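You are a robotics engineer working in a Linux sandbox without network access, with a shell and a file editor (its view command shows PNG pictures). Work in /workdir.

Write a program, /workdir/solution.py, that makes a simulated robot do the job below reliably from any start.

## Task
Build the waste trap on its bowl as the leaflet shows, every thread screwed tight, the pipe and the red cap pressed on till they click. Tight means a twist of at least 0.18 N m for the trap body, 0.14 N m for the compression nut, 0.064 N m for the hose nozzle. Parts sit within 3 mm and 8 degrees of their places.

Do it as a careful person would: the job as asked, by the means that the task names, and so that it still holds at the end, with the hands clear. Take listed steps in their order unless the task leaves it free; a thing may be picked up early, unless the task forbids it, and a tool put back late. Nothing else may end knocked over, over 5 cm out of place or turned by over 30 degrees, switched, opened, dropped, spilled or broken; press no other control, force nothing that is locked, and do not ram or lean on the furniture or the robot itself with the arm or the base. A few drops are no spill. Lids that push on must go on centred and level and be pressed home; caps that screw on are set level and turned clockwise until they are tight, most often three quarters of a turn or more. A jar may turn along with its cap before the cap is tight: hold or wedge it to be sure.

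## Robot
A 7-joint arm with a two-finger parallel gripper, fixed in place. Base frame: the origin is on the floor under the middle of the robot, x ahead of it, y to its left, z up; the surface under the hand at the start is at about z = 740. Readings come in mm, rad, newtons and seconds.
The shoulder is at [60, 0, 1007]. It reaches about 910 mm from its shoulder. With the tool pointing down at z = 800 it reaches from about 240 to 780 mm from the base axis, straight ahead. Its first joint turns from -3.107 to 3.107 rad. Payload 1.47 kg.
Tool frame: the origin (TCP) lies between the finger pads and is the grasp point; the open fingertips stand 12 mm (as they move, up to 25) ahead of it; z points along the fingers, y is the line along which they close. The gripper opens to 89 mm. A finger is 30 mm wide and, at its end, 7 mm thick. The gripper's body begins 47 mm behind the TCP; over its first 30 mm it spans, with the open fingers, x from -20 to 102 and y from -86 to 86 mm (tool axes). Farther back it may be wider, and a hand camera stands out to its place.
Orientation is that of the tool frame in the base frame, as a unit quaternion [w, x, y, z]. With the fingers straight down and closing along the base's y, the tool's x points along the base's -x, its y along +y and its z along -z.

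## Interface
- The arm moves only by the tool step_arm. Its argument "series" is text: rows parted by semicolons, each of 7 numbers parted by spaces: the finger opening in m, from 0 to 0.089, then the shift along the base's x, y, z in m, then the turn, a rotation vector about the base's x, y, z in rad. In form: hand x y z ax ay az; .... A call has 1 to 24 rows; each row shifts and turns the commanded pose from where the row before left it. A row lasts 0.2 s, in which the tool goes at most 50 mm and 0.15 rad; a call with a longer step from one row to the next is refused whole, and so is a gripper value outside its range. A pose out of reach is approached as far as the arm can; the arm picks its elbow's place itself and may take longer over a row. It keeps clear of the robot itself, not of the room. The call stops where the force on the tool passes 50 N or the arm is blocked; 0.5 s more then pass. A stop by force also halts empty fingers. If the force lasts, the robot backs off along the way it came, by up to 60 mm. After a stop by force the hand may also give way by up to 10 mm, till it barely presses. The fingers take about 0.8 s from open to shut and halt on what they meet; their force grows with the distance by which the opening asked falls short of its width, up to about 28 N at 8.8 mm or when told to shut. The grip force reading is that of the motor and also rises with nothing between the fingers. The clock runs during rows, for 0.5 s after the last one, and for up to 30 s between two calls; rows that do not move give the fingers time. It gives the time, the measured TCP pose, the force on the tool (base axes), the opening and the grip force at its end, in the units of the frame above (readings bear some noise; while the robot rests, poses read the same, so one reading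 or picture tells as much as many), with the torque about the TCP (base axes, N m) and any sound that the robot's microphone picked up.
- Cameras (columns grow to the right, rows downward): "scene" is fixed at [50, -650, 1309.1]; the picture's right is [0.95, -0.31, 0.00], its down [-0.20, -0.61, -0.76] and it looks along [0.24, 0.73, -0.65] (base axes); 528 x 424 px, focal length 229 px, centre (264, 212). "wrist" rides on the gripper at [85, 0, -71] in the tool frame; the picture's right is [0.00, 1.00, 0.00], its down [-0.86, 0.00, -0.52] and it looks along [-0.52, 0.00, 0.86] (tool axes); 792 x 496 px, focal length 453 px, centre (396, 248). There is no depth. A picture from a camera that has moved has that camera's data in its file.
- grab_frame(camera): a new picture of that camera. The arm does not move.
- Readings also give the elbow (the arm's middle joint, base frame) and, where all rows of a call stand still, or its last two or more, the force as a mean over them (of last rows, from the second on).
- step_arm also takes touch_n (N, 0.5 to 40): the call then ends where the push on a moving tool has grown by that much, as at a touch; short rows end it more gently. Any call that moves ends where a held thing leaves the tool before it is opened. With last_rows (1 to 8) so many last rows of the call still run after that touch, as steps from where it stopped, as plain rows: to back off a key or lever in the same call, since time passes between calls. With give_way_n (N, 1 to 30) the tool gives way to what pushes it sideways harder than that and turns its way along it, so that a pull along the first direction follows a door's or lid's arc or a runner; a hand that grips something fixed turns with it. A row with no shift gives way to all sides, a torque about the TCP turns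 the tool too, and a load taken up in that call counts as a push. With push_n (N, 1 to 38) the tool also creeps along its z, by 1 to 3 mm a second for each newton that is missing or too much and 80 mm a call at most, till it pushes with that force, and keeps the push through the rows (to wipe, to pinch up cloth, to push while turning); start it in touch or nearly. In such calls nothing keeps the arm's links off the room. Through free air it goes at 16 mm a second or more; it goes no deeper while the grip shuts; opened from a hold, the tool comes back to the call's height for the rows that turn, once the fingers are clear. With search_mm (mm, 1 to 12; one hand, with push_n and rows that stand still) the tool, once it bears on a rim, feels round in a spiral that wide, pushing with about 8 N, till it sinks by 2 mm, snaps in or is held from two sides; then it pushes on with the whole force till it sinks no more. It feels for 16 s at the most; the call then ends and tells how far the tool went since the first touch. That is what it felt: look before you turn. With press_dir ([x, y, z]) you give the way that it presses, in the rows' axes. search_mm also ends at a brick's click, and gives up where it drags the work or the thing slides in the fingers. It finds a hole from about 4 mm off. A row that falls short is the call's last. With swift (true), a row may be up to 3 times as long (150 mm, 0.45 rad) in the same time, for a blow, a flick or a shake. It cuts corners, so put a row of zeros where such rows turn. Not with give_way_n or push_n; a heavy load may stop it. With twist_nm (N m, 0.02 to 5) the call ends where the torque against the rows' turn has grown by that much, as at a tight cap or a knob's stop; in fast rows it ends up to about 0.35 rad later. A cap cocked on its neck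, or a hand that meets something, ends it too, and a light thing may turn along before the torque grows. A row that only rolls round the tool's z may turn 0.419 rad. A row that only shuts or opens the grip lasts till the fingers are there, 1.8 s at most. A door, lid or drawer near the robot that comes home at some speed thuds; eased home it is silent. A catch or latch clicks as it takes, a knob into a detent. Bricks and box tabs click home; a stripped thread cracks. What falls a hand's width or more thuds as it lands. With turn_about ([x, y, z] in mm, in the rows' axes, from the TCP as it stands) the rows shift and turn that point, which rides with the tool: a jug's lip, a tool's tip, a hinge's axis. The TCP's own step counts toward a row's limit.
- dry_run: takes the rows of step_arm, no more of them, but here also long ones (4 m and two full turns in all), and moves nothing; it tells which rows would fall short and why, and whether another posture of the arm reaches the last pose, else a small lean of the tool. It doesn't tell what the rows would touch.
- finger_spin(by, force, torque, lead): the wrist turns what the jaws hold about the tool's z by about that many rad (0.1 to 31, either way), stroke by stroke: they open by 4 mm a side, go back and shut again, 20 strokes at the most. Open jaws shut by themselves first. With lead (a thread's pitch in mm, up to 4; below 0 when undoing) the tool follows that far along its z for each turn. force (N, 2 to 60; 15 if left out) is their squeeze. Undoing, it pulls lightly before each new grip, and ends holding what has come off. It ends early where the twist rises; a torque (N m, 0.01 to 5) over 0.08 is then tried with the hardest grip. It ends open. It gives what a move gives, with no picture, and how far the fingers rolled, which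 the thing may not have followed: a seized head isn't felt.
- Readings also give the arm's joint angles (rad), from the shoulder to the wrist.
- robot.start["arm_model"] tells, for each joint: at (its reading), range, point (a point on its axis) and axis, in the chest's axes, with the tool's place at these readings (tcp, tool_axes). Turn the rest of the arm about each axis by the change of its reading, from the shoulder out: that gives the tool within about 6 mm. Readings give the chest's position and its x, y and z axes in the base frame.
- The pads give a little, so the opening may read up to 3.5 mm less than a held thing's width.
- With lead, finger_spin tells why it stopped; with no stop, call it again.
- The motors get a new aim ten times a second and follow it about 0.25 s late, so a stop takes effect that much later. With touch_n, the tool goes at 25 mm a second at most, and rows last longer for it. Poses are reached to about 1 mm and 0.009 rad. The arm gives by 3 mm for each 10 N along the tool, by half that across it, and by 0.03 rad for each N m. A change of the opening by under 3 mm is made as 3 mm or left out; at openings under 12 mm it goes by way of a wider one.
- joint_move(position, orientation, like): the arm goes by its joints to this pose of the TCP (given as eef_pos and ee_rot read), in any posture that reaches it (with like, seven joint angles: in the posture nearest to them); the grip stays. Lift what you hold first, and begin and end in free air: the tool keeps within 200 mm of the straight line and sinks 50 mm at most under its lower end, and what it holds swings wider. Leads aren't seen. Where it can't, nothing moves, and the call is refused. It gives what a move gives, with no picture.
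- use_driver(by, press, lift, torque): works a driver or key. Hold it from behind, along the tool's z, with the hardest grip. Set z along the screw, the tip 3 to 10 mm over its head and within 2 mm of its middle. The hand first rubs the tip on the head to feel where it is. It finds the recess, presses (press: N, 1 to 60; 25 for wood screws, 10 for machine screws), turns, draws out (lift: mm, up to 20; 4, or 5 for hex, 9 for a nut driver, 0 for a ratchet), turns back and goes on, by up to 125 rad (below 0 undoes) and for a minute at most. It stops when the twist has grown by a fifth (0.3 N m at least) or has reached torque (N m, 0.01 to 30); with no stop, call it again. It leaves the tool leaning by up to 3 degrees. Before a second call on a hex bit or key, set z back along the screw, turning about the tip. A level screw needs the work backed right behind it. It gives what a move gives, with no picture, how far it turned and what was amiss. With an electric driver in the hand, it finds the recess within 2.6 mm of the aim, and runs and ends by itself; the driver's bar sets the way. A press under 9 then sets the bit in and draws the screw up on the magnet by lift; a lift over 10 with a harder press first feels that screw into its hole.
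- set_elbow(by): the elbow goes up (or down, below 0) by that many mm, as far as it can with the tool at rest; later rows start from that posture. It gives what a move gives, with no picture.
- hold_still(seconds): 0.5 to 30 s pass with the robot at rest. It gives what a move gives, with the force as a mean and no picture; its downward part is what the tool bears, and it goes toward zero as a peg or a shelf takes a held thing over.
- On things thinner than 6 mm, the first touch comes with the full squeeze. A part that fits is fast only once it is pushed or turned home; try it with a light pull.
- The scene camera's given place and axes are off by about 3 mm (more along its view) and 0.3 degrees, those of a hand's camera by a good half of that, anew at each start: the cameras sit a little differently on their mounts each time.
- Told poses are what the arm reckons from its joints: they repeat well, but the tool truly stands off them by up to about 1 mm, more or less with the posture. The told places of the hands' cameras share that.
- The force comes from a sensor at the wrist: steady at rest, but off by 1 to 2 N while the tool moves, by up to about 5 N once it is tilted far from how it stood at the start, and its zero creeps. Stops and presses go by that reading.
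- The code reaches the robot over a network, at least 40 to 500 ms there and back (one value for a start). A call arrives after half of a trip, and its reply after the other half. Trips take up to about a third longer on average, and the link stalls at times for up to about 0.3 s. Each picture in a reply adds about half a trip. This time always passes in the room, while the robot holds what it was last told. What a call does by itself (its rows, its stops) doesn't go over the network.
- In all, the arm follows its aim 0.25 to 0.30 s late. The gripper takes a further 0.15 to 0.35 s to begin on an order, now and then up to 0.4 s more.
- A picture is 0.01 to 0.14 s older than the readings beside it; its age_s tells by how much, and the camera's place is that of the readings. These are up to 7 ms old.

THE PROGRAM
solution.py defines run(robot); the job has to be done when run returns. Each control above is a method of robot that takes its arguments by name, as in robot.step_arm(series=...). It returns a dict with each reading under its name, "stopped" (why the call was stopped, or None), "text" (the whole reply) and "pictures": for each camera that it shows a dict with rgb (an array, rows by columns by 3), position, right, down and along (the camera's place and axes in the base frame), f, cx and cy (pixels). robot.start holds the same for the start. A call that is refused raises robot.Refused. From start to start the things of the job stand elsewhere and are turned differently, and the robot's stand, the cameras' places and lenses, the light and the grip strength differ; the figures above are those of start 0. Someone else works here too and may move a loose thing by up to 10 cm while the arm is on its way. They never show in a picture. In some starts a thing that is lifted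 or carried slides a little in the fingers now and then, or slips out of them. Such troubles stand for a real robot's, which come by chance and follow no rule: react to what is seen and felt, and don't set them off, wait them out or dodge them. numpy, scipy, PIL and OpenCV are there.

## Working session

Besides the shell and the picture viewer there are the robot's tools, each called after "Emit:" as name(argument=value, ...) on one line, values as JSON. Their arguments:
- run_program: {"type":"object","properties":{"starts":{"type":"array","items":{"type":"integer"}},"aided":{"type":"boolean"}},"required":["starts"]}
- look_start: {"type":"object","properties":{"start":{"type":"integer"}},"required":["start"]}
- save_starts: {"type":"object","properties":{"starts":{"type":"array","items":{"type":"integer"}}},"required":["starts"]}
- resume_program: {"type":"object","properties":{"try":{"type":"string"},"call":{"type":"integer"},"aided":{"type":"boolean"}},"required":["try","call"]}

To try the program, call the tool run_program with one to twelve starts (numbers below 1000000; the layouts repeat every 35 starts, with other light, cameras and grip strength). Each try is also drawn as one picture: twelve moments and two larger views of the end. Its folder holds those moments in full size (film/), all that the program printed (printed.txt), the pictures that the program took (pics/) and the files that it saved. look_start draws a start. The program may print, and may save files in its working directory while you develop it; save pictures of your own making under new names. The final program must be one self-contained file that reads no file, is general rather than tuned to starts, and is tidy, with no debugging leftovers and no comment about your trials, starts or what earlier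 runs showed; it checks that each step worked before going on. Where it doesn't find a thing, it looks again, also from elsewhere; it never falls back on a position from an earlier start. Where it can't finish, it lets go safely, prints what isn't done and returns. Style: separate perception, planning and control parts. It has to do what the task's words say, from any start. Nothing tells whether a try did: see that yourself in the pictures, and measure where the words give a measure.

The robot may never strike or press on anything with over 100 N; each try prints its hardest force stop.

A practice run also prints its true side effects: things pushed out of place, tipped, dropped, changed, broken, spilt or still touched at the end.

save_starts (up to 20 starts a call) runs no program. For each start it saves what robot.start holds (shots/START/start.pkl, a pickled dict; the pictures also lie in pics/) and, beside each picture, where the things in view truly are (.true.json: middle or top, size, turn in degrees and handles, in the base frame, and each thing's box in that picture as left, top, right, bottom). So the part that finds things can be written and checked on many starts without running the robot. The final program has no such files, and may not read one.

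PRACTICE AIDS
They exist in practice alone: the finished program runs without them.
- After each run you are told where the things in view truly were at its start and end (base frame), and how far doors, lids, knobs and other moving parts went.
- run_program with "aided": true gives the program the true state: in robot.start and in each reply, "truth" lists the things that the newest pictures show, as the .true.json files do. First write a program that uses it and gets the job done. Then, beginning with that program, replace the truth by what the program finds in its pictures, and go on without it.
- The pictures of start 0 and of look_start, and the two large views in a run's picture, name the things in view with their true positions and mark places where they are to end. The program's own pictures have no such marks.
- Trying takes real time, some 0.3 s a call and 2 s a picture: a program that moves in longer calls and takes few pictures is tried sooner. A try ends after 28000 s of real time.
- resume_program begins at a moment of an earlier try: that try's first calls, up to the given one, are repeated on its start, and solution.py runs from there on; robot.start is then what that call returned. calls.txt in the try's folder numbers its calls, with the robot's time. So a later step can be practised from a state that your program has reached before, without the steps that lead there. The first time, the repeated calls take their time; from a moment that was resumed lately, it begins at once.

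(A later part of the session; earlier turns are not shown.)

```bash
cd /workdir; cat dev/src/00_head* dev/src/15_kit* dev/src/50_control*
```

```text
"""Builds the waste trap on its bowl as the leaflet shows.

Sections: geometry, the kit's shapes, perception, planning, control, and the job itself.
Lengths are in mm and angles in rad; poses are in the base frame unless said otherwise.
"""
import copy
import enum
import functools
import itertools
from dataclasses import dataclass

import cv2
import numpy as np
from scipy import ndimage
from scipy.linalg import block_diag
from scipy.spatial.transform import Rotation


# ======================================================================================
# Geometry
# ======================================================================================

X, Y, UP = np.eye(3)
DOWN = np.diag([-1.0, 1.0, -1.0])       # the tool's axes when it points straight down
deg = np.radians


def unit(v):
    v = np.asarray(v, float)
    return v / np.maximum(np.linalg.norm(v, axis=-1, keepdims=True), 1e-12)


def turn(vector):
    """Rotation matrices of rotation vectors."""
    return Rotation.from_rotvec(vector).as_matrix()


def turn_vector(matrix):
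    return Rotation.from_matrix(matrix).as_rotvec()


def yawed(angle):
    return turn(np.multiply.outer(angle, UP))


def pitched(angle):
    return turn(np.multiply.outer(angle, Y))


def heading(angle):
    angle = np.asarray(angle, float)
    return np.stack([np.cos(angle), np.sin(angle), np.zeros_like(angle)], -1)


def bearing(v):
    v = np.asarray(v)
    return np.arctan2(v[..., 1], v[..., 0])


def wrap(angle):
    return (angle + np.pi) % (2 * np.pi) - np.pi


def angle_between(a, b):
    return np.arccos(np.clip(np.sum(unit(a) * unit(b), -1), -1, 1))


def swing(a, b):
    """The shortest rotation that takes direction a to direction b."""
    axis = np.cross(a, b)
    if np.linalg.norm(axis) < 1e-9:
        axis = np.cross(a, X if abs(a[0]) < 0.9 else Y)
    return turn(unit(axis) * angle_between(a, b))


def flat_distance(a, b):
    return np.linalg.norm((np.asarray(a) - b)[..., :2], axis=-1)


class Pose:
    """A rigid placement, or a batch of them: position p and rotation matrix R."""

    def __init__(self, p=(0, 0, 0), R=None):
        self.p = np.array(p, float)
        self.R = np.eye(3) if R is None else np.array(R, float)

    def __matmul__(self, other):
        return Pose(self.p + np.einsum('...ij,...j->...i', self.R, other.p), self.R @ other.R)

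    def __getitem__(self, index):
        return Pose(self.p[index], self.R[index])

    def __len__(self):
        return len(self.p)

    @staticmethod
    def stack(poses):
        return Pose([q.p for q in poses], [q.R for q in poses])

    def inverse(self):
        back = np.swapaxes(self.R, -1, -2)
        return Pose(-np.einsum('...ij,...j->...i', back, self.p), back)

    def apply(self, points):
        """Own coordinates to outer ones; a batch gives one set of points for each pose."""
        points = np.asarray(points, float)
        if self.p.ndim == 1:
            return points @ self.R.T + self.p
        return points @ np.swapaxes(self.R, -1, -2) + self.p[:, None]

    def local(self, points):
        return (points - self.p) @ self.R

    def shifted(self, by):
        p = self.p + by
        return Pose(p, np.broadcast_to(self.R, p.shape + (3,)))

    def turned(self, rotation, about):
        return Pose(about + rotation @ (self.p - about), rotation @ self.R)

    def backed(self, by):
        """Drawn back along its own z."""
        return self.shifted(-by * self.axis)

    @property
    def axis(self):
        return self.R[..., 2]

    @property
    def tilt(self):
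        return angle_between(self.axis, UP)

    @property
    def yaw(self):
        return bearing(self.R[..., 0])


def fingertip(opening):
    """How far the fingertips stand ahead of the TCP."""
    return np.sqrt(55 ** 2 - (opening / 2 - 9.2) ** 2) - 29.8


@functools.lru_cache(maxsize=None)
def fingers(opening):
    """Both fingers in the tool frame: pads, the ribs behind them, and knuckles."""
    tip, pieces = fingertip(opening), []
    for side in (-1, 1):
        for half_width, ys, zs in ((15, (0, 7), (-36, 0)), (9, (7, 14), (-45, -10)), (13, (3, 29), (-62, -33))):
            pieces.append(Block((-half_width, half_width), side * (opening / 2 + np.array(ys)), tip + np.array(zs)))
    return Shape(*pieces)


CAMERA = Pose([85, 0, -71], pitched(deg(-31.11)) @ yawed(deg(90)))      # in the tool frame, as designed
PALM = Shape(Block((-20, 20), (-86, 86), (-95, -47)), Block((-38, 38), (-52, 52), (-165, -77)),
             Block((-47, 47), (-14, 14), (-28, 2), CAMERA), Block((20, 95), (-25, 25), (-135, -85)),
             Lathe([(0, -280), (48, -280), (48, -165), (0, -165)]))


# ======================================================================================
# The kit
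# ======================================================================================

class Paint(enum.IntEnum):
    CLOTH, WOOD, GREY, GREEN, BLUE, RED, BROWN, BLACK = range(8)


@dataclass(eq=False)
class Part:
    name: str
    shape: Shape
    paint: Paint
    seat: Pose                  # its place in the finished trap, in the stand's frame
    mouth: float                # how far over its seat it first meets the trap
    ring: bool = False          # it is thin and flat, and waits on a peg
    keyed: bool = False         # it has a side branch, so its turn about its axis matters
    lead_in: float = 0.0        # how far short of its mark it is set, since tightening what goes on it turns it on
    laid: float = np.pi / 2     # the tilt at which to lay it on its side, so that it stays there
    aslant: bool = False        # it may be set on the trap with the hand at a slant, and finished from above
    clicks: bool = False        # it is a push fit
    grip: tuple = None          # a rigid part: radius of the band to hold it by, and the fingertips' height on it
    wall: tuple = None          # a soft ring, held by its wall: inner and outer radius
    lean: float = 0.0           # how far the hand leans to get under that wall while the ring is on its peg
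    thread: float = 0.0         # how far it sinks while it is screwed on
    twist: float = 0.0          # the twist to tighten it with (N m), with a margin over what is asked
    thumb: float = 0.0          # the opening at which the fingertips can press it down


BRANCH = 66.0       # from the pipe's axis to its spigot's
THREAD_ANGLE = 6 * np.pi        # how far each thread turns till it is tight
PEG = 26.0          # height of the rings on their pegs
BOSS = 2.0          # how far a peg stands up inside its ring

SEAL = Part('sealing ring', SEALING_RING, Paint.BLACK, Pose([0, 0, 46]), 15,
            ring=True, wall=(24.4, 28.9), lean=deg(22), thumb=52)
TRAP = Part('trap body', BODY, Paint.GREY, Pose([0, 0, 50], yawed(deg(90))), 11,
            keyed=True, lead_in=deg(4.5), grip=(24.8, 56), thread=9, twist=0.3)
WASHER = Part('compression washer', BLUE_WASHER, Paint.BLUE, Pose([0, 0, 116.2]), 3.8,
              ring=True, wall=(20, 22.7), thumb=40)
LOCKNUT = Part('compression nut', NUT, Paint.GREY, Pose([0, 0, 109]), 11,
               grip=(28.3, 3), thread=9, twist=0.23)
INLET = Part('inlet pipe', PIPE, Paint.GREY, Pose([0, 0, 90], yawed(deg(180))), 37,
             keyed=True, aslant=True, clicks=True, grip=(27.3, 77), thumb=42)
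SPOUT = Part('hose nozzle', NOZZLE, Paint.GREY, Pose([-BRANCH, 0, 151]), 11,
             laid=deg(100), aslant=True, grip=(14.3, 3), thread=7, twist=0.12)
PLUG = Part('red cap', CAP, Paint.RED, Pose([-BRANCH, 0, 175]), 10,
            laid=deg(102), aslant=True, clicks=True, grip=(11.8, 2))
GASKET = Part('flat washer', FLAT_WASHER, Paint.BROWN, Pose([0, 0, 170]), 10,
              ring=True, grip=(22.9, -0.3), thumb=19)
PARTS = (SEAL, TRAP, WASHER, LOCKNUT, INLET, SPOUT, PLUG, GASKET)       # in the leaflet's order


# ======================================================================================
# Control
# ======================================================================================

class Setback(Exception):
    """A step didn't work out, and things have to be looked at anew."""


class Arm:
    """The robot's controls, in terms of poses. It keeps both the pose last asked for (aim) and the one measured."""

    def __init__(self, robot):
        self.robot, self.clicks = robot, 0
        self.read(robot.start)
        self.aim, self.opening = self.pose, self.width

    def read(self, reply):
        w, *vector = reply['ee_rot']
        self.pose = Pose(reply['eef_pos'], Rotation.from_quat([*vector, w]).as_matrix())
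        self.q, self.width, self.squeeze = np.array(reply['joint angles']), reply['grip_width'], reply['finger_force']
        self.force, self.torque = np.array(reply.get('mean force', reply['force'])), np.array(reply['wrist_torque'])

    def call(self, control, **arguments):
        try:
            reply = getattr(self.robot, control)(**arguments)
        except self.robot.Refused as refusal:
            self.aim = self.pose
            raise Setback(f'a move was refused ({refusal})') from None
        heard = ' '.join(line for line in reply['text'].splitlines() if line.startswith('heard'))
        self.clicks += 'snap' in heard or 'click' in heard
        if 'eef_pos' in reply:
            self.read(reply)
        return reply

    def follow(self, poses, **options):
        """Goes through poses, a row for each. Gives why it was stopped, or None."""
        for first in range(0, len(poses), 24):
            rows, start = [], self.aim
            for pose in poses[first:first + 24]:
                shift, twist = np.round(pose.p - self.aim.p, 1), np.round(turn_vector(pose.R @ self.aim.R.T), 3)
                rows.append(' '.join(f'{x:.4f}' for x in (self.opening / 1000, *shift / 1000, *twist)))
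                self.aim = Pose(self.aim.p + shift, turn(twist) @ self.aim.R)
            reply = self.call('step_arm', series='; '.join(rows), **options)
            stop = reply['stopped'] or ('out of reach' if 'out of reach' in reply['text'] else None)
            if stop:
                way, on_line = unit(self.aim.p - start.p), "on the row's line" in reply['text']
                self.aim = Pose(start.p + way * (way @ (self.pose.p - start.p)), self.aim.R) if on_line else self.pose
                return stop
        return None

    def trace(self, goals, stride, **options):
        """Goes straight from one pose to the next, at most so many mm a row."""
        poses = [self.aim]
        for goal in goals:
            last = poses[-1]
            shift, twist = goal.p - last.p, turn_vector(goal.R @ last.R.T)
            count = int(max(np.linalg.norm(shift) / stride, np.linalg.norm(twist) / 0.1)) + 1
            poses += [Pose(last.p + share * shift, turn(share * twist) @ last.R) for share in np.arange(1, count + 1) / count]
        return self.follow(poses[1:], **options)

    def glide(self, goal, stride=25.0, **options):
        return self.trace([goal], stride, **options)

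    def shift(self, by, stride=25.0, **options):
        return self.glide(self.aim.shifted(by), stride, **options)

    @property
    def empty(self):
        return self.width < 1.2 or self.squeeze < 4

    def rest(self, rows=2):
        self.follow([self.aim] * rows)
        return self.force

    def set_opening(self, opening):
        if abs(opening - self.opening) > 0.1:
            self.opening = np.clip(opening, 0, 89)
            self.rest(1)

    def go_by_joints(self, tool, q):
        *vector, w = Rotation.from_matrix(tool.R).as_quat()
        stop = self.call('joint_move', position=tool.p.tolist(), orientation=[w, *vector], like=q.tolist())['stopped']
        self.aim = self.pose if stop else tool
        return stop

    def frame(self):
        return self.call('grab_frame', camera='wrist')['pictures']['wrist']


class Hand:
    """What the arm does with things: carrying, gripping, setting down, screwing and pressing."""

    ROLL_LIMIT = 2.9        # of the last joint
    BRISK = 0.145           # how far the hand turns in a row where a thread runs free
    REGRIP = 9.0            # how much wider than a part the fingers open between two strokes

    def __init__(self, arm, planner):
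        self.arm, self.planner, self.world = arm, planner, planner.world
        self.grasp = None

    @property
    def held(self):
        """The pose of the part in the hand."""
        return self.arm.pose @ self.grasp.hold

    # ---- moving

    def travel(self, tool, q=None):
        """Goes to a tool pose by a way that is clear of everything."""
        q = self.planner.chain.solve(Pose.stack([tool]))[0][0] if q is None else q
        if not (self.grasp and self.carry(tool, q)):
            self.go_over(tool, q)

    def carry(self, tool, q):
        """Carries the held part low and slowly, so that it has not far to fall. False if that doesn't get it there."""
        arm = self.arm
        way = self.planner.low_way(arm.aim, arm.q, tool, q, self.grasp)
        if way is None:
            return False
        stop = arm.trace(way, 40, touch_n=8)
        self.check_hold()
        if stop:
            nearest = np.argmin([np.linalg.norm(pose.p - arm.pose.p) for pose in way])
            arm.glide(way[max(nearest - 1, 0)], 8)
        return not stop

    def go_over(self, tool, q):
        """Goes by the joints, high over everything."""
        arm, planner = self.arm, self.planner
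        route = planner.route(arm.q, q, arm.opening, self.grasp)
        if route is None:
            raise Setback('there is no clear way')
        for posture in route:
            stop = arm.go_by_joints(tool if posture is route[-1] else planner.chain.forward(posture)[0][0], posture)
            self.check_hold()
            if stop:
                raise Setback(f'the arm was stopped on its way ({stop})')

    def picture(self, past_load=False):
        self.arm.rest(1)
        self.check_hold()
        load = joined((self.grasp.part.shape, self.grasp.hold)) if past_load and self.grasp else None
        return Picture(self.arm.frame(), self.world.lens, self.arm.pose, self.arm.width, load)

    def withdraw(self, by=STANDOFF):
        self.arm.glide(self.arm.aim.backed(min(by, 12)), 4)
        if by > 12:
            self.arm.glide(self.arm.aim.backed(by - 12))

    def back_off(self):
        """Gets the hand, and what it holds, away from whatever is close to it."""
        arm, grasp = self.arm, self.grasp
        below, beside = self.planner.hand_room(Pose.stack([arm.pose]), arm.width)
        if grasp and clearance(self.held.apply(grasp.part.shape.cloud(8)), self.world.tower()) < 5:
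            arm.shift((grasp.part.mouth + 10) * UP, 4, touch_n=20)
        elif not grasp and (below < 12 or beside < 20):
            self.withdraw(40)

    # ---- gripping

    def holds(self, grasp):
        return not self.arm.empty and grasp.width - 4 < self.arm.width < grasp.width + 2.5

    def check_hold(self):
        arm, grasp = self.arm, self.grasp
        if grasp is None or self.holds(grasp):
            return
        arm.rest(4)
        if arm.empty:
            self.world.left[grasp.part], self.grasp = self.held, None
            raise Setback('it has left the fingers')
        if not self.holds(grasp):
            grasp.width, grasp.opening = arm.width + 1, max(grasp.opening, arm.width + 9)
            raise Setback('it has shifted in the fingers')

    def squeeze(self, grasp):
        self.arm.set_opening(grasp.width - WALL_SQUEEZE if grasp.part.ring else 0)
        return self.holds(grasp)

    def feel(self, goal, stride, force, expected):
        """Goes toward a goal till something is felt. A touch well short of where it is expected may be noise, and is tried again."""
        arm, way = self.arm, unit(goal.p - self.arm.aim.p)
        for _ in range(4):
            start = arm.pose.p
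            felt = arm.glide(goal, stride, touch_n=force)
            if not felt or (expected.p - arm.pose.p) @ way < 1.5 or (arm.pose.p - start) @ way < 1:
                break
        return felt

    def close_on(self, grasp, pose):
        """Goes in from the standoff and shuts the fingers on a part. Inside a soft ring, a finger feels for the floor."""
        arm, tool, wall = self.arm, grasp.tool(pose), grasp.part.wall
        near, past = (tool.shifted(8 * pose.axis), tool.shifted(-3.5 * pose.axis)) if wall else (tool.backed(10), tool)
        felt = arm.glide(near, 5, touch_n=6) or self.feel(past, 0.8 if wall else 2, 1.5 if wall else 4, tool)
        if felt and (tool.p - arm.pose.p) @ tool.axis > 2.8 or not self.squeeze(grasp):
            arm.set_opening(grasp.opening)
            self.withdraw()
            self.planner.failed.append(tool.backed(STANDOFF))
            raise Setback('the fingers missed it')
        self.grasp = Grasp(grasp.part, grasp.hold if wall and felt else arm.pose.inverse() @ pose, grasp.width, grasp.opening)

    def lift(self):
        """Draws the part off its peg, if it is on one, and up."""
        arm, part, pose = self.arm, self.grasp.part, self.held
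        self.world.loose.pop(part, None)
        self.world.perched.pop(part, None)
        if not arm.shift(30 * pose.axis if part is INLET and pose.tilt < deg(20) else 15 * UP, 4):
            arm.shift(10 * UP)
        self.check_hold()

    def let_go(self):
        """Opens and withdraws. A soft ring may cling to the finger inside it; then it is gripped again."""
        arm, grasp = self.arm, self.grasp
        if grasp is None:
            return
        self.world.left[grasp.part], self.grasp = self.held, None
        arm.set_opening(grasp.width + 12 if grasp.part.wall else grasp.opening)
        if grasp.part.wall:
            self.withdraw(14)
            self.grasp = grasp if self.squeeze(grasp) else None
        self.withdraw(STANDOFF - 25 * grasp.part.ring)

    def set_down(self, rest):
        """Lowers the held part onto the table till it, or a finger, touches, and lets go."""
        part = self.grasp.part
        self.touch_down(self.grasp.tool(rest).shifted(MOST_DROP * UP), 2, MOST_DROP + 12)
        self.let_go()
        if self.grasp is None:
            self.world.loose[part] = rest

    # ---- pressing

    def press(self, force, floor, till_click=False):
        """Pushes straight down in small steps, up to a force or till the TCP is down at a height, and eases off.

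        The arm yields aslant under a load, so each step leads against that, and gives way to any push from the side.
        Gives the greatest force.
        """
        arm = self.arm
        zero, start, clicks = arm.rest(), arm.aim, arm.clicks
        slant, most = self.planner.chain.yielding(arm.q), 0.0
        for _ in range(70):
            load = arm.force - zero
            most = max(most, load[2])
            if load[2] > force or arm.pose.p[2] < floor or (till_click and arm.clicks > clicks):
                break
            step = 0.25 * load * [1, 1, 0] - np.clip(0.45 * (force - load[2]), 0.7, 2.0) * (slant if load[2] > 1 else UP)
            righted = turn(0.5 * turn_vector(start.R @ arm.pose.R.T) * (load[2] > 5))
            if arm.follow([Pose(arm.aim.p + step, righted @ arm.aim.R)]):
                break
        if most > 5:
            arm.glide(Pose(arm.pose.p, start.R), 5)
        return most

    def touch_down(self, tool, force, reach):
        """Comes down on a tool pose, and past it by a reach. Gives how far over the pose something was felt, or None."""
        arm = self.arm
        arm.glide(tool.shifted(5 * UP), 3, touch_n=force + 2)
        felt = self.feel(tool.shifted(-reach * UP), 1, force, tool)
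        self.check_hold()
        return arm.pose.p[2] - tool.p[2] if felt else None

    # ---- screwing

    def turn_by(self, angle, stride, axis, lead, **options):
        """Turns the hand about an upright axis, clockwise from above, and sinks by the lead (mm for each rad)."""
        count = int(abs(angle) / stride - 1e-6) + 1
        start, roll = self.arm.aim, self.arm.q[6]
        poses = [start.turned(yawed(-a), axis).shifted(-lead * a * UP) for a in angle * np.arange(1, count + 1) / count]
        stop = self.arm.follow(poses, **options)
        return self.arm.q[6] - roll, stop

    def regrip(self, axis, roll):
        """Opens, brings the last joint to a roll, and grips again with the TCP on the axis."""
        arm, grasp, held = self.arm, self.grasp, self.held
        arm.set_opening(grasp.width + self.REGRIP)
        arm.glide(Pose([*axis[:2], arm.pose.p[2]], swing(arm.aim.axis, -UP) @ arm.aim.R))
        self.turn_by(roll - arm.q[6], 0.4, arm.aim.p, 0)
        arm.set_opening(0)
        grasp.hold = arm.pose.inverse() @ held
        self.check_hold()

    def screw(self, free):
        """Screws the held part on, stroke by stroke, and tightens it. It turns briskly for an angle that is known to be free.

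        Gives whether it came tight.
        """
        arm, part = self.arm, self.grasp.part
        axis, lead = self.held.p, part.thread / THREAD_ANGLE
        low, high = self.planner.free_roll(arm.pose, arm.q, self.grasp, self.ROLL_LIMIT)
        turned = 0.0
        while turned < THREAD_ANGLE + 2 * np.pi:
            if arm.q[6] > high - 0.45:
                self.regrip(axis, low)
            brisk = min(free - turned, high - arm.q[6])
            if brisk > 0.1:
                done, stop = self.turn_by(brisk, self.BRISK, axis, lead, twist_nm=part.twist)
                free = 0 if stop else free
            else:
                done, stop = self.turn_by(min(0.6, high - 0.35 - arm.q[6]), 0.025, axis, lead, twist_nm=0.05)
                if stop and self.tighten(axis, part.twist) > 0.75 * part.twist:
                    return True
            turned += max(done, 0.05)
        return False

    def unscrew(self):
        """Undoes the held part, stroke by stroke, till it comes away at a light pull."""
        arm, part = self.arm, self.grasp.part
        axis, lead = self.held.p, part.thread / THREAD_ANGLE
        low, high = self.planner.free_roll(arm.pose, arm.q, self.grasp, self.ROLL_LIMIT)
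        for angle in (THREAD_ANGLE + 0.8, np.pi, np.pi):
            while angle > 0.1:
                if arm.q[6] < low + 0.45:
                    self.regrip(axis, high)
                angle += min(self.turn_by(-min(angle, arm.q[6] - low), self.BRISK, axis, lead)[0], -0.1)
            start = arm.aim
            if not arm.shift(6 * UP, 1, touch_n=4):
                return self.lift()
            arm.glide(start, 2)
        raise Setback('it does not come undone')

    def tighten(self, axis, wanted):
        """Turns on degree by degree till the twist at rest is as wanted, or grows no more. Gives that twist."""
        twists = []
        for _ in range(16):
            self.turn_by(deg(1.2), 1, axis, 0)
            twists.append(self.arm.torque[2])
            if twists[-1] > wanted:
                self.arm.rest(1)
                twists[-1] = (twists[-1] + self.arm.torque[2]) / 2
                if twists[-1] > wanted:
                    return twists[-1]
            if len(twists) > 4 and min(twists[-5:]) > 0.75 * wanted:
                break
        return np.median(twists[-3:])
```

```bash
cd /workdir; cat dev/src/28_world* dev/src/40_plan*
```

```text
class World:
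    """What is known to be on the table."""

    def __init__(self):
        self.lens = Lens()
        self.outline = None     # corners of the table top
        self.boards = []        # pairs of shape and pose: the boards and their pegs
        self.leaflet = []       # likewise
        self.stand = None
        self.built = {}         # parts on the trap, with their poses in the stand's frame
        self.perched = {}       # likewise the part that is on the trap, but has not been found to be home yet
        self.loose = {}         # other parts, with their poses
        self.left = {}          # parts that have left the hand and not been seen since, with their poses at that time

    def tower(self):
        return [(BOWL, self.stand), (LUG, self.stand)] + [(part.shape, self.stand @ pose) for part, pose in self.built.items()]

    def slabs(self):
        """The flat things on which parts may stand."""
        return [thing for thing in self.boards if thing[0] is BOARD] + [(PLATE, self.stand)]

    def overhangs(self, points):
        """How far points lie outside each slab, seen from above."""
        return np.array([np.max(np.abs(pose.local(points))[..., :2] - shape.pieces[0].half[:2], -1) for shape, pose in self.slabs()])

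    def floor(self, points):
        return TABLE + SLAB * (self.overhangs(points).min(0) < 0)

    def from_slab_edges(self, points):
        return np.abs(self.overhangs(points)).min(0)

    def gap(self, part, pose):
        """How far a part is over the table and the slabs."""
        points = pose.apply(part.shape.cloud(6))
        return min(clearance(points, self.slabs()), points[:, 2].min() - TABLE)

    def covers(self, but=None):
        """The things that may hide a part, or be taken for one."""
        others = {**self.loose, **{part: self.stand @ pose for part, pose in self.perched.items()}}
        return self.leaflet + self.tower() + [(part.shape, pose) for part, pose in others.items() if part is not but]

    def obstacles(self, but=None):
        return self.covers(but) + [thing for thing in self.boards if thing[0] is not BOARD]

    def top(self):
        """A height that nothing but the leaflet stands over, not even a part that has been lost from sight."""
        tops = [pose.apply(shape.cloud(8))[:, 2].max() for shape, pose in self.covers()[len(self.leaflet):]]
        return max(*tops, TABLE + SLAB + 2 * PIPE.radius)

    def whole(self):
        """The stand and the trap so far as one shape."""
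        return joined((STAND, Pose()), *((part.shape, pose) for part, pose in self.built.items() if not part.ring))

    def host(self):
        """The upper end of the trap so far as one shape, and the pose of its frame in the stand's."""
        rigid = [part for part in self.built if not part.ring]
        if not rigid:
            return STAND, Pose()
        base = [part for part in rigid if part.keyed][-1]
        frame = self.built[base]
        return joined(*((part.shape, frame.inverse() @ self.built[part]) for part in rigid[rigid.index(base):])), frame

    def home(self, part):
        """Where a part belongs, in the stand's frame. What goes on the pipe goes by the pipe as it truly stands."""
        if INLET in self.built and part is not INLET:
            return self.built[INLET] @ INLET.seat.inverse() @ part.seat
        return part.seat

    def seat(self, part):
        return self.stand @ self.home(part)

    def entered(self, part, pose):
        """Whether a part sits far enough on the trap to be screwed or pressed home from there."""
        seat = self.seat(part)
        highest = 0.6 * part.mouth if part.clicks else part.mouth + 2
        return flat_distance(pose.p, seat.p) < 3.5 and pose.p[2] - seat.p[2] < highest and pose.tilt < deg(25 if part.ring else 9)

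    def branches(self):
        return [pose.apply(piece.cloud(8)) for part, pose in self.built.items() for piece in part.shape.pieces[1:]]

    def read_layout(self, pictures, opening):
        """Finds the table, the boards, the stand and the leaflet in a survey, and sets the camera right by them."""
        self.lens.balance(pictures)
        centre = np.mean([picture.camera.p for picture in pictures], 0)
        raised, ground = (Ground(pictures, height, centre, 900) for height in (TABLE + SLAB, TABLE))
        boards, stand = find_boards(pictures, raised), find_stand(pictures, raised, self.branches())
        if stand is None:
            return False
        self.boards, self.stand = boards, stand
        *slabs, (_, self.stand) = calibrate(self.lens, pictures, self.slabs(), opening)
        self.boards = [(shape, Pose([*slabs[k // 2][1].p[:2], TABLE], pose.R)) for k, (shape, pose) in enumerate(boards)]
        self.stand.p[2] = TABLE
        self.outline = find_table(ground, self.slabs())
        leaflet = find_leaflet(pictures, ground, self.outline)
        self.leaflet = self.leaflet if leaflet is None else [(LEAFLET, leaflet)]
        return True

    def read_parts(self, pictures, parts):
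        """Finds loose parts afresh, the large ones first so that no small one is seen in them."""
        for part in parts:
            self.loose.pop(part, None)
        for part in sorted(parts, key=lambda part: (part.ring, -part.shape.radius)):
            sighting = search(part, pictures, self)
            if sighting:
                self.loose[part] = sighting.pose

    def read_stand(self, pictures):
        """Finds the stand anew in pictures taken round its last place."""
        stand = find_stand(pictures, Ground(pictures, TABLE + SLAB, self.stand.p, 300), self.branches())
        if stand is None:
            return False
        stand, sharpness = refine(self.whole(), stand, pictures, doubt((3, 3, 1), (1e-4, 1e-4, 0.03)), (6, 4, 3, 2, 1.5))
        if sharpness > 0.25:
            self.stand = stand
        return sharpness > 0.25

    def track_stand(self, pictures, covers):
        """Follows the stand through a small shift, going by the top of the trap in the end. False if it isn't there."""
        if self.stand_has_moved(pictures):
            return False
        firmness = doubt((3, 3, 0.5), (1e-4, 1e-4, 0.03))
        stand, sharpness = refine(self.whole(), self.stand, pictures, firmness, (10, 7, 5, 3, 2), covers)
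        if sharpness < 0.2:
            return False
        shape, frame = self.host()
        top = refine(shape, stand @ frame, pictures, doubt((0.7, 0.7, 0.3), (1e-4, 1e-4, 1e-3)), (3, 2, 1.5), covers)[0]
        self.stand = top @ frame.inverse()
        return True

    def recheck(self, part, picture):
        """A loose part's pose as mended by one close picture, or None if it doesn't show there."""
        covers, pose = self.covers(part), self.loose[part]
        firmness = doubt((1.5, 1.5, 0.4), (1e-4, 1e-4, 0.03)) if pose.tilt % np.pi < 1e-2 else doubt((1.5, 1.5, 1), (0.02,) * 3)
        evidence = Evidence(picture, part, covers, self.outline)
        pose, sharpness = refine(part.shape, pose, [picture], firmness, (8, 6, 4, 3, 2, 1.5), covers)
        agreement, judged = evidence.agreement(pose)
        if judged > 0.25 and agreement < 0.35:
            return None
        self.loose[part] = pose if sharpness > 0.2 else self.loose[part]
        return self.loose[part]

    def read_on_trap(self, part, yaw, pictures):
        """The best sighting of a part on top of the trap, be it home or not, or None. A keyed one is likely at a yaw."""
        seat, tower = Pose(self.seat(part).p, yawed(yaw)), self.tower()
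        shifts = [part.mouth * share * UP for share in np.linspace(0, 1, int(part.mouth / 8) + 2)]
        shifts += [(part.mouth + 2) * UP + 6 * out for out in heading(deg([0, 90, 180, 270]))]
        found = [sight_mounted(part, seat.shifted(shift), pictures, tower) for shift in shifts]
        found[0].merit += 0.03
        best = max(found, key=lambda sighting: sighting.merit)
        for angles in (np.arange(0, 360, 20), np.arange(-12, 13, 3)) if part.keyed else ():
            found = [sight_mounted(part, best.pose @ Pose(R=yawed(a)), pictures, tower) for a in deg(angles)]
            best = max(found, key=lambda sighting: sighting.merit)
        return best if best.merit > (0.7 if part.paint == Paint.GREY else 0.45) else None

    def read_yaws(self, pictures):
        """Mends the yaws of the keyed parts on the trap."""
        for part, pose in self.built.items():
            if part.keyed:
                covers = [thing for thing in self.tower() if thing[0] is not part.shape]
                guesses = [self.stand @ pose @ Pose(R=yawed(a)) for a in deg([0, -4, 4])]
                fits = [refine(part.shape, guess, pictures, TURNING, (6, 4, 3, 2), covers) for guess in guesses]
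                self.built[part] = Pose(pose.p, yawed(max(fits, key=lambda fit: fit[1])[0].yaw - self.stand.yaw))

    def stand_has_moved(self, pictures):
        """Whether the pictures show table where the stand's plate should be."""
        points, bare = self.stand.apply(Block((-64, 64), (-64, 64), (SLAB, SLAB + 0.1)).cloud(8)), []
        for picture in pictures:
            pixels = picture.project(points)
            u, v = np.round(pixels[picture.shows(pixels)]).astype(int).T
            bare.extend(picture.paints[v, u] == Paint.CLOTH)
        return np.sum(bare) > 8 + 0.02 * len(bare)

    def moved_parts(self, pictures, but):
        """The loose parts that the pictures should show in their places, but don't."""
        moved = []
        for part, pose in self.loose.items():
            if part is not but:
                verdicts = [Evidence(picture, part, self.covers(part), self.outline).agreement(pose) for picture in pictures]
                agreements = [agreement for agreement, judged in verdicts if judged > 0.5]
                if agreements and max(agreements) < 0.3:
                    moved.append(part)
        return moved


@dataclass
class Grasp:
    part: Part
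    hold: Pose          # the part in the tool frame
    width: float        # the opening at which the pads meet it
    opening: float      # the opening to come and go with

    def tool(self, pose):
        return pose @ self.hold.inverse()


@dataclass
class Transfer:
    grasp: Grasp
    rest: Pose = None   # where the part is set down on the table; None if it goes onto the trap


def lowest_corner(R, offsets, width):
    """The height of the fingers' lowest corner over the point that they hold, which lies at offsets from their tips."""
    return -offsets @ R[2] - 15 * abs(R[2, 0]) - (width / 2 + 11) * abs(R[2, 1])


def between_pads(offsets, points, margin):
    """How many of some points lie between the pads, for each offset of their origin from the fingertips."""
    x, _, z = np.moveaxis(offsets[:, None] + points, -1, 0)
    return np.sum((np.abs(x) < 15 + margin) & (z < margin) & (z > -34), 1)


def pinches(part, pose, outward, tilts=None):
    """Ways to grip a rigid part across its axis: tool poses, widths and costs.

    With tilts, the part is to be set down on the table at one of them; without, it is to go onto the trap.
    """
    across = np.cross(UP, pose.axis if abs(pose.axis[2]) < 0.99 else outward)
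    across = unit(across - pose.axis * (across @ pose.axis))
    frames = np.column_stack([np.cross(across, pose.axis), across, pose.axis]) @ yawed(deg(np.arange(0, 360, 15)))
    drums, floor = part.shape.pieces[0].drums, pose.apply(part.shape.cloud(6))[:, 2].min()
    widest, slants = drums[:, 0].max(), deg(np.arange(-70, 71, 10) if tilts or part.aslant else [0])
    drums = drums[drums[:, 2] - drums[:, 1] > 9] if tilts else drums[drums[:, 0] == part.grip[0]]
    offsets = np.array(list(itertools.product(np.arange(-12, 12.1, 1.5), [0], -np.arange(1.5, 25, 1.5))))
    found = []
    for (radius, low, high), tilt, slant in itertools.product(drums, tilts or [0], slants):
        held, lying, count = pitched(slant - tilt) @ DOWN, abs(np.sin(tilt)) > 0.5, (high - low) // 25 + 1
        wider = np.array([[side * np.sqrt(r ** 2 - radius ** 2), 0, z] for r, a, b in part.shape.pieces[0].drums if r > radius + 0.3
                          for side in (-1, 0, 1) for z in np.linspace(a, b, 6)]).reshape(-1, 3)
        turns = frames @ held
        turns = turns[(turns[:, 2, 2] < -0.3) & (np.abs(turns[:, 2, 1]) < 0.55)]
        turns = turns[np.abs(turns[:, :, 1] @ pose.R[:, 0]) > 0.9] if part.keyed and lying else turns
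        for site in low + (high - low) * (np.arange(count) + 0.5) / count:
            contact = between_pads(offsets, np.outer(np.arange(low + 0.5, high) - site, held[2]), -0.7)
            free = between_pads(offsets, (wider - site * UP) @ held, 1.5) == 0
            costs = np.where(free & (contact >= 6), 0.06 * np.maximum(14 - contact, 0), np.inf) + slant ** 2 * (1 if tilts else 2)
            costs += 0.01 * np.abs(offsets[:, 0]) + 0.004 * np.abs(offsets[:, 2] + 9) + 0.004 * abs(site - part.shape.height / 2)
            if tilts:
                under = widest if lying else part.shape.height - site if tilt else site
                drop = np.maximum(-under - lowest_corner(pitched(slant) @ DOWN, offsets, 0), 0)
                costs += np.where(drop < MOST_DROP, 0.05 * drop, np.inf) + 0.01 * (widest - radius)
            centre = pose.p + site * pose.axis
            for R in turns:
                clear = centre[2] + lowest_corner(R, offsets, 2 * radius) > floor + 1.4
                left = np.where(clear, costs + angle_between(R[:, 2], -UP) ** 2, np.inf)
                for _ in range(5):
                    if np.isfinite(left.min()):
                        offset = offsets[left.argmin()]
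                        found.append((centre - R @ (offset + fingertip(2 * radius) * UP), R, 2 * radius, left.min()))
                        left[np.linalg.norm(offsets - offset, axis=1) < 4] = np.inf
    p, R, widths, costs = map(np.array, zip(*found)) if found else np.zeros((4, 0))
    return Pose(p, R), widths, costs


def end_pinches(part, pose):
    """Ways to grip a lying part by its two ends."""
    width, along = part.shape.height, unit(pose.axis * [1, 1, 0])
    frame = np.column_stack([np.cross(along, UP), along, UP])
    slants, flips, depths = (a.ravel() for a in np.meshgrid(deg(np.arange(-60, 61, 10)), (0, np.pi), (-4, 4)))
    turns = frame @ pitched(slants) @ DOWN @ yawed(flips)
    tools = Pose(pose.p + pose.axis * width / 2 - turns[:, :, 2] * (fingertip(width) - depths)[:, None], turns)
    return tools, np.full(len(tools), width), slants ** 2 - 0.03 * depths


def all_round(pose, tools):
    """Tool poses given in a ring's frame, repeated at every turn about its axis."""
    return Pose.stack([pose @ Pose(R=yawed(yaw)) @ tool for tool in tools for yaw in deg(np.arange(0, 360, 15))])


def ring_grips(part, pose):
    """Ways to take a ring: a rigid one across its rim, a soft one by its wall with one finger inside it."""
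    if part.grip:
        width = 2 * part.grip[0]
        tools = all_round(pose, [Pose((part.grip[1] + fingertip(width)) * UP, DOWN)])
< truncated lines 277-411 >
...om = np.minimum(*self.hand_room(path, opening))
            if grasp:
                load = (path @ grasp.hold).apply(grasp.part.shape.cloud(8))
                room = np.minimum(room, clearance(load, self.world.obstacles() + self.world.slabs()))
            arm_room = self.arm_room(postures)
            if room.min() > min(6, room[0] - 2, room[-1] - 2) and arm_room.min() > min(-10, arm_room[0] - 5):
                return [posture for a, b in ends for posture in self.legs(a, b)]
        return None

    def low_way(self, start, start_q, goal, goal_q, grasp):
        """Tool poses that carry a part low over everything, well inside the table's edges and past the pipe's bore, or None."""
        world, part = self.world, grasp.part
        count = 3 + int(max(flat_distance(start.p, goal.p) / 20, np.abs(goal_q - start_q).max() / 0.08))
        seeds, steps = np.linspace(start_q, goal_q, count), np.arange(count)
        turns = np.concatenate([[start.R], self.chain.forward(seeds[1:-1])[0].R, [goal.R]])
        middle, shares = grasp.hold.apply(part.shape.middle), steps[:, None] / (count - 1)
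        a, b = start.apply(middle), goal.apply(middle)
        relief, bulk = Relief(world.obstacles(part) + world.slabs()), self.bulk(grasp.width, grasp)
        best, least = None, np.inf
        for bow in (0, 0.6, -0.6, 1.4, -1.4):
            track = a + shares * (b - a) + bow * shares * (1 - shares) * np.cross(UP, b - a)
            points = Pose(track - turns @ middle, turns).apply(bulk)
            needs = track[:, 2] + np.max(relief.under(points) + HEADROOM - points[..., 2], 1)
            needs[[0, -1]] = np.maximum(needs[[0, -1]], (a[2], b[2]))
            track[:, 2] = np.max(needs - 35 * np.maximum(np.abs(steps[:, None] - steps) - 1, 0), 1)
            tools = Pose(track - turns @ middle, turns)
            risks = (track[:, 2] - TABLE + 20) * (1 + 4 * np.exp(-np.maximum(inside_by(world.outline, track), -100) / 80))
            risks += 3000 * (part in (SPOUT, PLUG)) * (flat_distance(track, world.stand.p) < 45)
            risk = risks[1:] @ np.linalg.norm(np.diff(track, axis=0), axis=1)
            if risk < least:
                q, reached = self.chain.solve(tools, seeds, rounds=15)
                if reached[1:].all() and self.arm_room(q[1:]).min() > -10:
                    best, least = [*tools, goal], risk
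        return best

    # ---- views

    @staticmethod
    def camera_poses(target, rays, ups, distance, aside=0.0):
        """Tool poses from which the camera sees the target along rays, a little over the picture's middle and so far aside."""
        right = unit(np.cross(rays, ups))
        axes = np.stack([right, np.cross(rays, right), rays], -1) @ pitched(aside) @ turn(deg(-6) * X)
        return Pose(target - distance * rays, axes) @ CAMERA.inverse()

    def sweep(self, again):
        """Views of the whole table: outward on the way there, inward on the way back."""
        views = []
        for angles, radius, slant, distance in ((range(-45, 106, 25), 690, 19, 560), (range(90, -31, -40), 390, -12, 470)):
            for out in heading(deg(np.array(angles) + 12 * again)):
                target = self.chain.shoulder * [1, 1, 0] + (radius + 40 * again) * out + TABLE * UP
                ray = np.sin(deg(slant)) * out - np.cos(deg(slant)) * UP
                views.append(self.camera_poses(target, ray, out, distance))
        return Pose.stack(views)

    def views(self, target, distance, but=None, laden=False):
        """Two postures from which a point shows from well apart. A laden hand looks past its load, to the left and the right."""
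        world, out = self.world, self.outward(target)
        rays = np.array([np.sin(slant) * heading(bearing(out) + angle) - np.cos(slant) * UP
                         for slant in deg([12, 24, 36]) for angle in deg(np.arange(0, 360, 30))])
        rays = np.tile(rays, (3, 1))
        ups = np.repeat(heading(bearing(out) + deg([0, 70, -70])), len(rays) // 3, 0)
        eyes, around, hidden = target - distance * rays, target + 30 * heading(deg([0, 90, 180, 270])), 0
        for point in (target, *around):
            for shape, pose in world.covers(but):
                beyond = point + (point - eyes) * (point[2] - TABLE - 4) / (eyes[:, 2:] - point[2])
                if flat_distance(pose.p, target) > 5:
                    hidden += shape.hides(pose.local(beyond), pose.local(eyes))
        options = []
        for aside in deg([-25, 25] if laden else [0]):
            tools = self.camera_poses(target, rays, ups, distance, aside)
            q, cost = self.reach(tools)
            cost += np.where(self.hand_room(tools, 89)[1] > 15, 0.15 * hidden, np.inf) + 0.3 * angle_between(tools.axis, -UP) ** 2
            options.append((tools, q, cost))
        first, second = options[0], options[-1]
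        pairs = first[2][:, None] + second[2] + 2 * np.maximum(deg(42) - angle_between(rays[:, None], rays), 0)
        best = np.unravel_index(pairs.argmin(), pairs.shape)
        return [(tools[k], q[k]) for (tools, q, _), k in zip((first, second), best)] if np.isfinite(pairs.min()) else []

    # ---- grasps

    def sound_grasps(self, part, pose, tools, widths, slack, margin):
        """For each tool pose, what gripping the part there costs; infinite if it can't be done."""
        cost = self.reach(tools.backed(STANDOFF), (tools, tools.shifted(40 * UP)))[1]
        for width in np.unique(widths):
            for opening, back, own in ((width, 0, -0.3), (width + slack, 0, 1.5), (width + slack, 18, 1.5),
                                       (width + slack, STANDOFF, 4)):
                some = np.flatnonzero((widths == width) & np.isfinite(cost))
                if not len(some):
                    break
                at = tools[some].backed(back)
                points = at.apply(np.vstack([fingers(round(opening + 1)).cloud(6), PALM.cloud(14)]))
                if part.ring and on_peg(pose):
                    good = clearance(points, self.world.covers(part), 10.0) > margin
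                elif part.ring:
                    below, beside = self.hand_room(at, opening, part)
                    good = (below > -1) & (beside > -0.5)
                    cost[some] += 0.05 * (np.maximum(8 - beside, 0) + np.maximum(4 - below, 0))
                else:
                    good = clearance(points, [(part.shape, pose)], 5.0) > own
                    below, beside = self.hand_room(at[good], opening, part)
                    good[good] = (below > 1.2) & (beside > margin)
                cost[some[~good]] = np.inf
        return cost

    def grasps(self, part, pose, tools, widths, costs):
        """Yields sound grasps out of those given, the cheap ones and those with more room first."""
        order = np.argsort(costs)
        for slack, margin in [(WALL_SLACK, 1.5)] if part.wall else SLACKS:
            seen = set()
            for first in range(0, len(order), 100):
                some = np.array([k for k in order[first:first + 100] if tools.R[k].round(2).tobytes() not in seen])
                if not len(some):
                    continue
                total = costs[some] + self.sound_grasps(part, pose, tools[some], widths[some], slack, margin)
                for k in some[np.argsort(total)][:np.isfinite(total).sum()]:
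                    if tools.R[k].round(2).tobytes() not in seen:
                        seen.add(tools.R[k].round(2).tobytes())
                        yield Grasp(part, tools[k].inverse() @ pose, widths[k], widths[k] + slack)

    def over_seat(self, grasp):
        """The best pose in which to set a held part on the trap, at its seat's height, or None.

        The camera has to have the trap in view. The pipe may go in at another yaw, since it can be turned afterwards.
        """
        part, seat = grasp.part, self.world.seat(grasp.part)
        _, down, along = CAMERA.local(grasp.hold.apply(-(HOVER + 10) * UP))
        if abs(down) > 0.5 * along:
            return None
        yaws = np.array([part.lead_in]) if part is TRAP else deg(np.arange(-180, 180, 15))
        poses = seat @ Pose(np.zeros((len(yaws), 3)), yawed(yaws))
        tools = grasp.tool(poses)
        cost = self.reach(tools.shifted((part.mouth + HOVER) * UP), [tools])[1]
        room = self.hand_room(tools.shifted((part.mouth + 7 if part.ring else 3 * part.clicks) * UP), grasp.opening, part)[1]
        cost += np.where(room > (-10 if part.wall else 0.5), 0.03 * np.maximum(10 - room, 0), np.inf)
        cost += (0.2 * (yaws != 0) + 0.05 * np.abs(yaws)) * part.keyed
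        return poses[cost.argmin()] if np.isfinite(cost.min()) else None

    def from_above(self, part, opening, pose, height, roll=0.0, across=None):
        """The best tool pose straight over a part on the trap, with the fingertips at a height over its foot, or None.

        It leaves room to turn the part clockwise by a roll, and has the fingers across a direction if it can.
        """
        tools = Pose(np.tile(pose.p + (height + fingertip(opening)) * UP, (24, 1)), yawed(deg(np.arange(0, 360, 15))) @ DOWN)
        own = [(Shape(*part.shape.pieces[1:]), pose)] if part.keyed else []
        room = np.minimum(self.hand_room(tools, opening, part, own)[1], 12)
        q, cost = self.reach(tools.backed(STANDOFF), [tools])
        cost += 0.05 * (room.max() - room) + np.where(np.abs(q[:, 6] + roll) < 2.75, 0, np.inf)
        cost += 0 if across is None else 0.5 * (tools.R[:, :, 0] @ across) ** 2
        for share in (1 / 3, 2 / 3, 1):
            cost += 0.1 * (12 - clearance(Pose(tools.p, yawed(-share * roll) @ tools.R).apply(PALM.cloud(14)), self.world.leaflet, 12.0))
        return tools[cost.argmin()] if np.isfinite(cost.min()) else None

    def above_floor(self, grasp, pose):
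        """A part's pose, raised as far as the fingers need to stay off the table."""
        below = self.hand_room(Pose.stack([grasp.tool(pose)]), grasp.opening, grasp.part)[0][0]
        return pose if grasp.part.ring else pose.shifted(max(1.2 - below, 0) * UP)

    def free_roll(self, tool, q, grasp, limit):
        """The range of the last joint over which the hand can turn without touching anything."""
        rolls = np.linspace(-limit, limit, 59)
        tools = Pose(np.tile(tool.p - grasp.part.thread * UP, (len(rolls), 1)), yawed(q[6] - rolls) @ tool.R)
        palms = tools.apply(PALM.cloud(14))
        barred = rolls[clearance(palms, self.world.obstacles(grasp.part)) < 12]
        return max([-limit, *barred[barred < q[6]] + 0.1]), min([limit, *barred[barred > q[6]] - 0.1])

    def spots(self, part, origin):
        """Level places within easy reach; first those that are roomy, far from the table's edges and near an origin."""
        world = self.world
        radii, angles = (a.ravel() for a in np.meshgrid(np.arange(380, 641, 20), deg(np.arange(-70, 131, 2))))
        points = self.chain.shoulder * [1, 1, 0] + radii[:, None] * heading(angles)
        points[:, 2] = world.floor(points)
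        level = np.minimum(inside_by(world.outline, points) - 25, world.from_slab_edges(points))
        room = clearance(points[:, None] + np.outer([10, 40, 80], UP), world.obstacles(part), 200.0)
        need = np.minimum(part.shape.radius + 15, 45)
        merit = np.minimum(room, 120) + np.minimum(level, part.shape.radius + 30) - 0.25 * np.abs(radii - 510)
        merit += 0.3 * (np.minimum(inside_by(world.outline, points), 180) + np.minimum(flat_distance(points, world.stand.p), 230))
        merit -= 0.06 * (flat_distance(points, world.stand.p) + flat_distance(points, origin))
        merit = np.where((level > need - 10) & (room > need), merit, -np.inf)
        found = []
        while np.isfinite(merit.max()) and len(found) < 12:
            found.append(points[merit.argmax()])
            merit[flat_distance(points, found[-1]) < 40] = -np.inf
        return np.array(found).reshape(-1, 3)

    def resting_place(self, grasp, R, spots):
        """The best pose in which to set a held part down, at some yaw of a rotation, or None."""
        world, shape = self.world, grasp.part.shape
        R = yawed(deg(np.arange(0, 360, 20))) @ R
        ranks, R = np.repeat(np.arange(len(spots)), len(R)), np.tile(R, (len(spots), 1, 1))
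        poses = Pose(spots[ranks] - (R @ shape.middle) * [1, 1, 0] - np.min(R[:, 2] @ shape.cloud(8).T, 1)[:, None] * UP, R)
        points = poses.apply(shape.cloud(8))
        feet = points[:, points[0, :, 2] < points[0, :, 2].min() + SLAB + 1] if len(points) else points
        good = np.all((world.floor(feet) == spots[ranks, 2:]) & (world.from_slab_edges(feet) > 4), 1)
        good &= clearance(points, world.obstacles(grasp.part), 10.0) > 8
        if not good.any():
            return None
        poses, tools = poses[good], grasp.tool(poses[good])
        cost = self.reach(tools.shifted(30 * UP), (tools, tools.backed(STANDOFF)))[1]
        cost += 0.03 * ranks[good] + 0.6 * np.sum(poses.axis * self.outward(poses.p), 1)
        for k in np.argsort(cost)[:np.isfinite(cost).sum()]:
            below, beside = self.hand_room(tools[[k]], grasp.opening, grasp.part)
            if beside > 8 and (below > -MOST_DROP - 1 or grasp.part.ring):
                return poses[k]
        return None

    def approachable(self, grasp, pose, start):
        """Whether a route leads from a posture to the standoff of a grasp."""
        q = self.chain.solve(Pose.stack([grasp.tool(pose).backed(STANDOFF)]))[0][0]
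        return self.route(start, q, grasp.opening, None) is not None

    def transfer(self, part, pose, start):
        """What to do next with a loose part: onto the trap if that can be done, else a step toward it. None if neither."""
        ways = ring_grips(part, pose) if part.ring else pinches(part, pose, self.outward(pose.p))
        for grasp in itertools.islice(self.grasps(part, pose, *ways), 40):
            if self.over_seat(grasp) is not None and self.approachable(grasp, pose, start):
                return Transfer(grasp)
        spots = self.spots(part, pose.p)
        for grasp, R in self.restagings(part, pose):
            rest = self.resting_place(grasp, R, spots)
            if rest is not None and self.approachable(grasp, pose, start):
                return Transfer(grasp, rest)
        return None

    def restagings(self, part, pose):
        """Yields grasps and the rotations to set a part down in: upright if possible, else lying, else as it is."""
        if part.ring:
            return
        for tilts, allowed in (([0], part is not INLET), ([part.laid, -part.laid], True), ([np.pi], pose.axis[2] < -0.9)):
            grasps = self.grasps(part, pose, *pinches(part, pose, self.outward(pose.p), tilts)) if allowed else ()
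            yield from ((grasp, resting_turn(grasp, tilts)) for grasp in itertools.islice(grasps, 30))
        if abs(pose.axis[2]) < 0.3 and part.shape.height < 75:
            yield from ((grasp, pose.R) for grasp in self.grasps(part, pose, *end_pinches(part, pose)))
```

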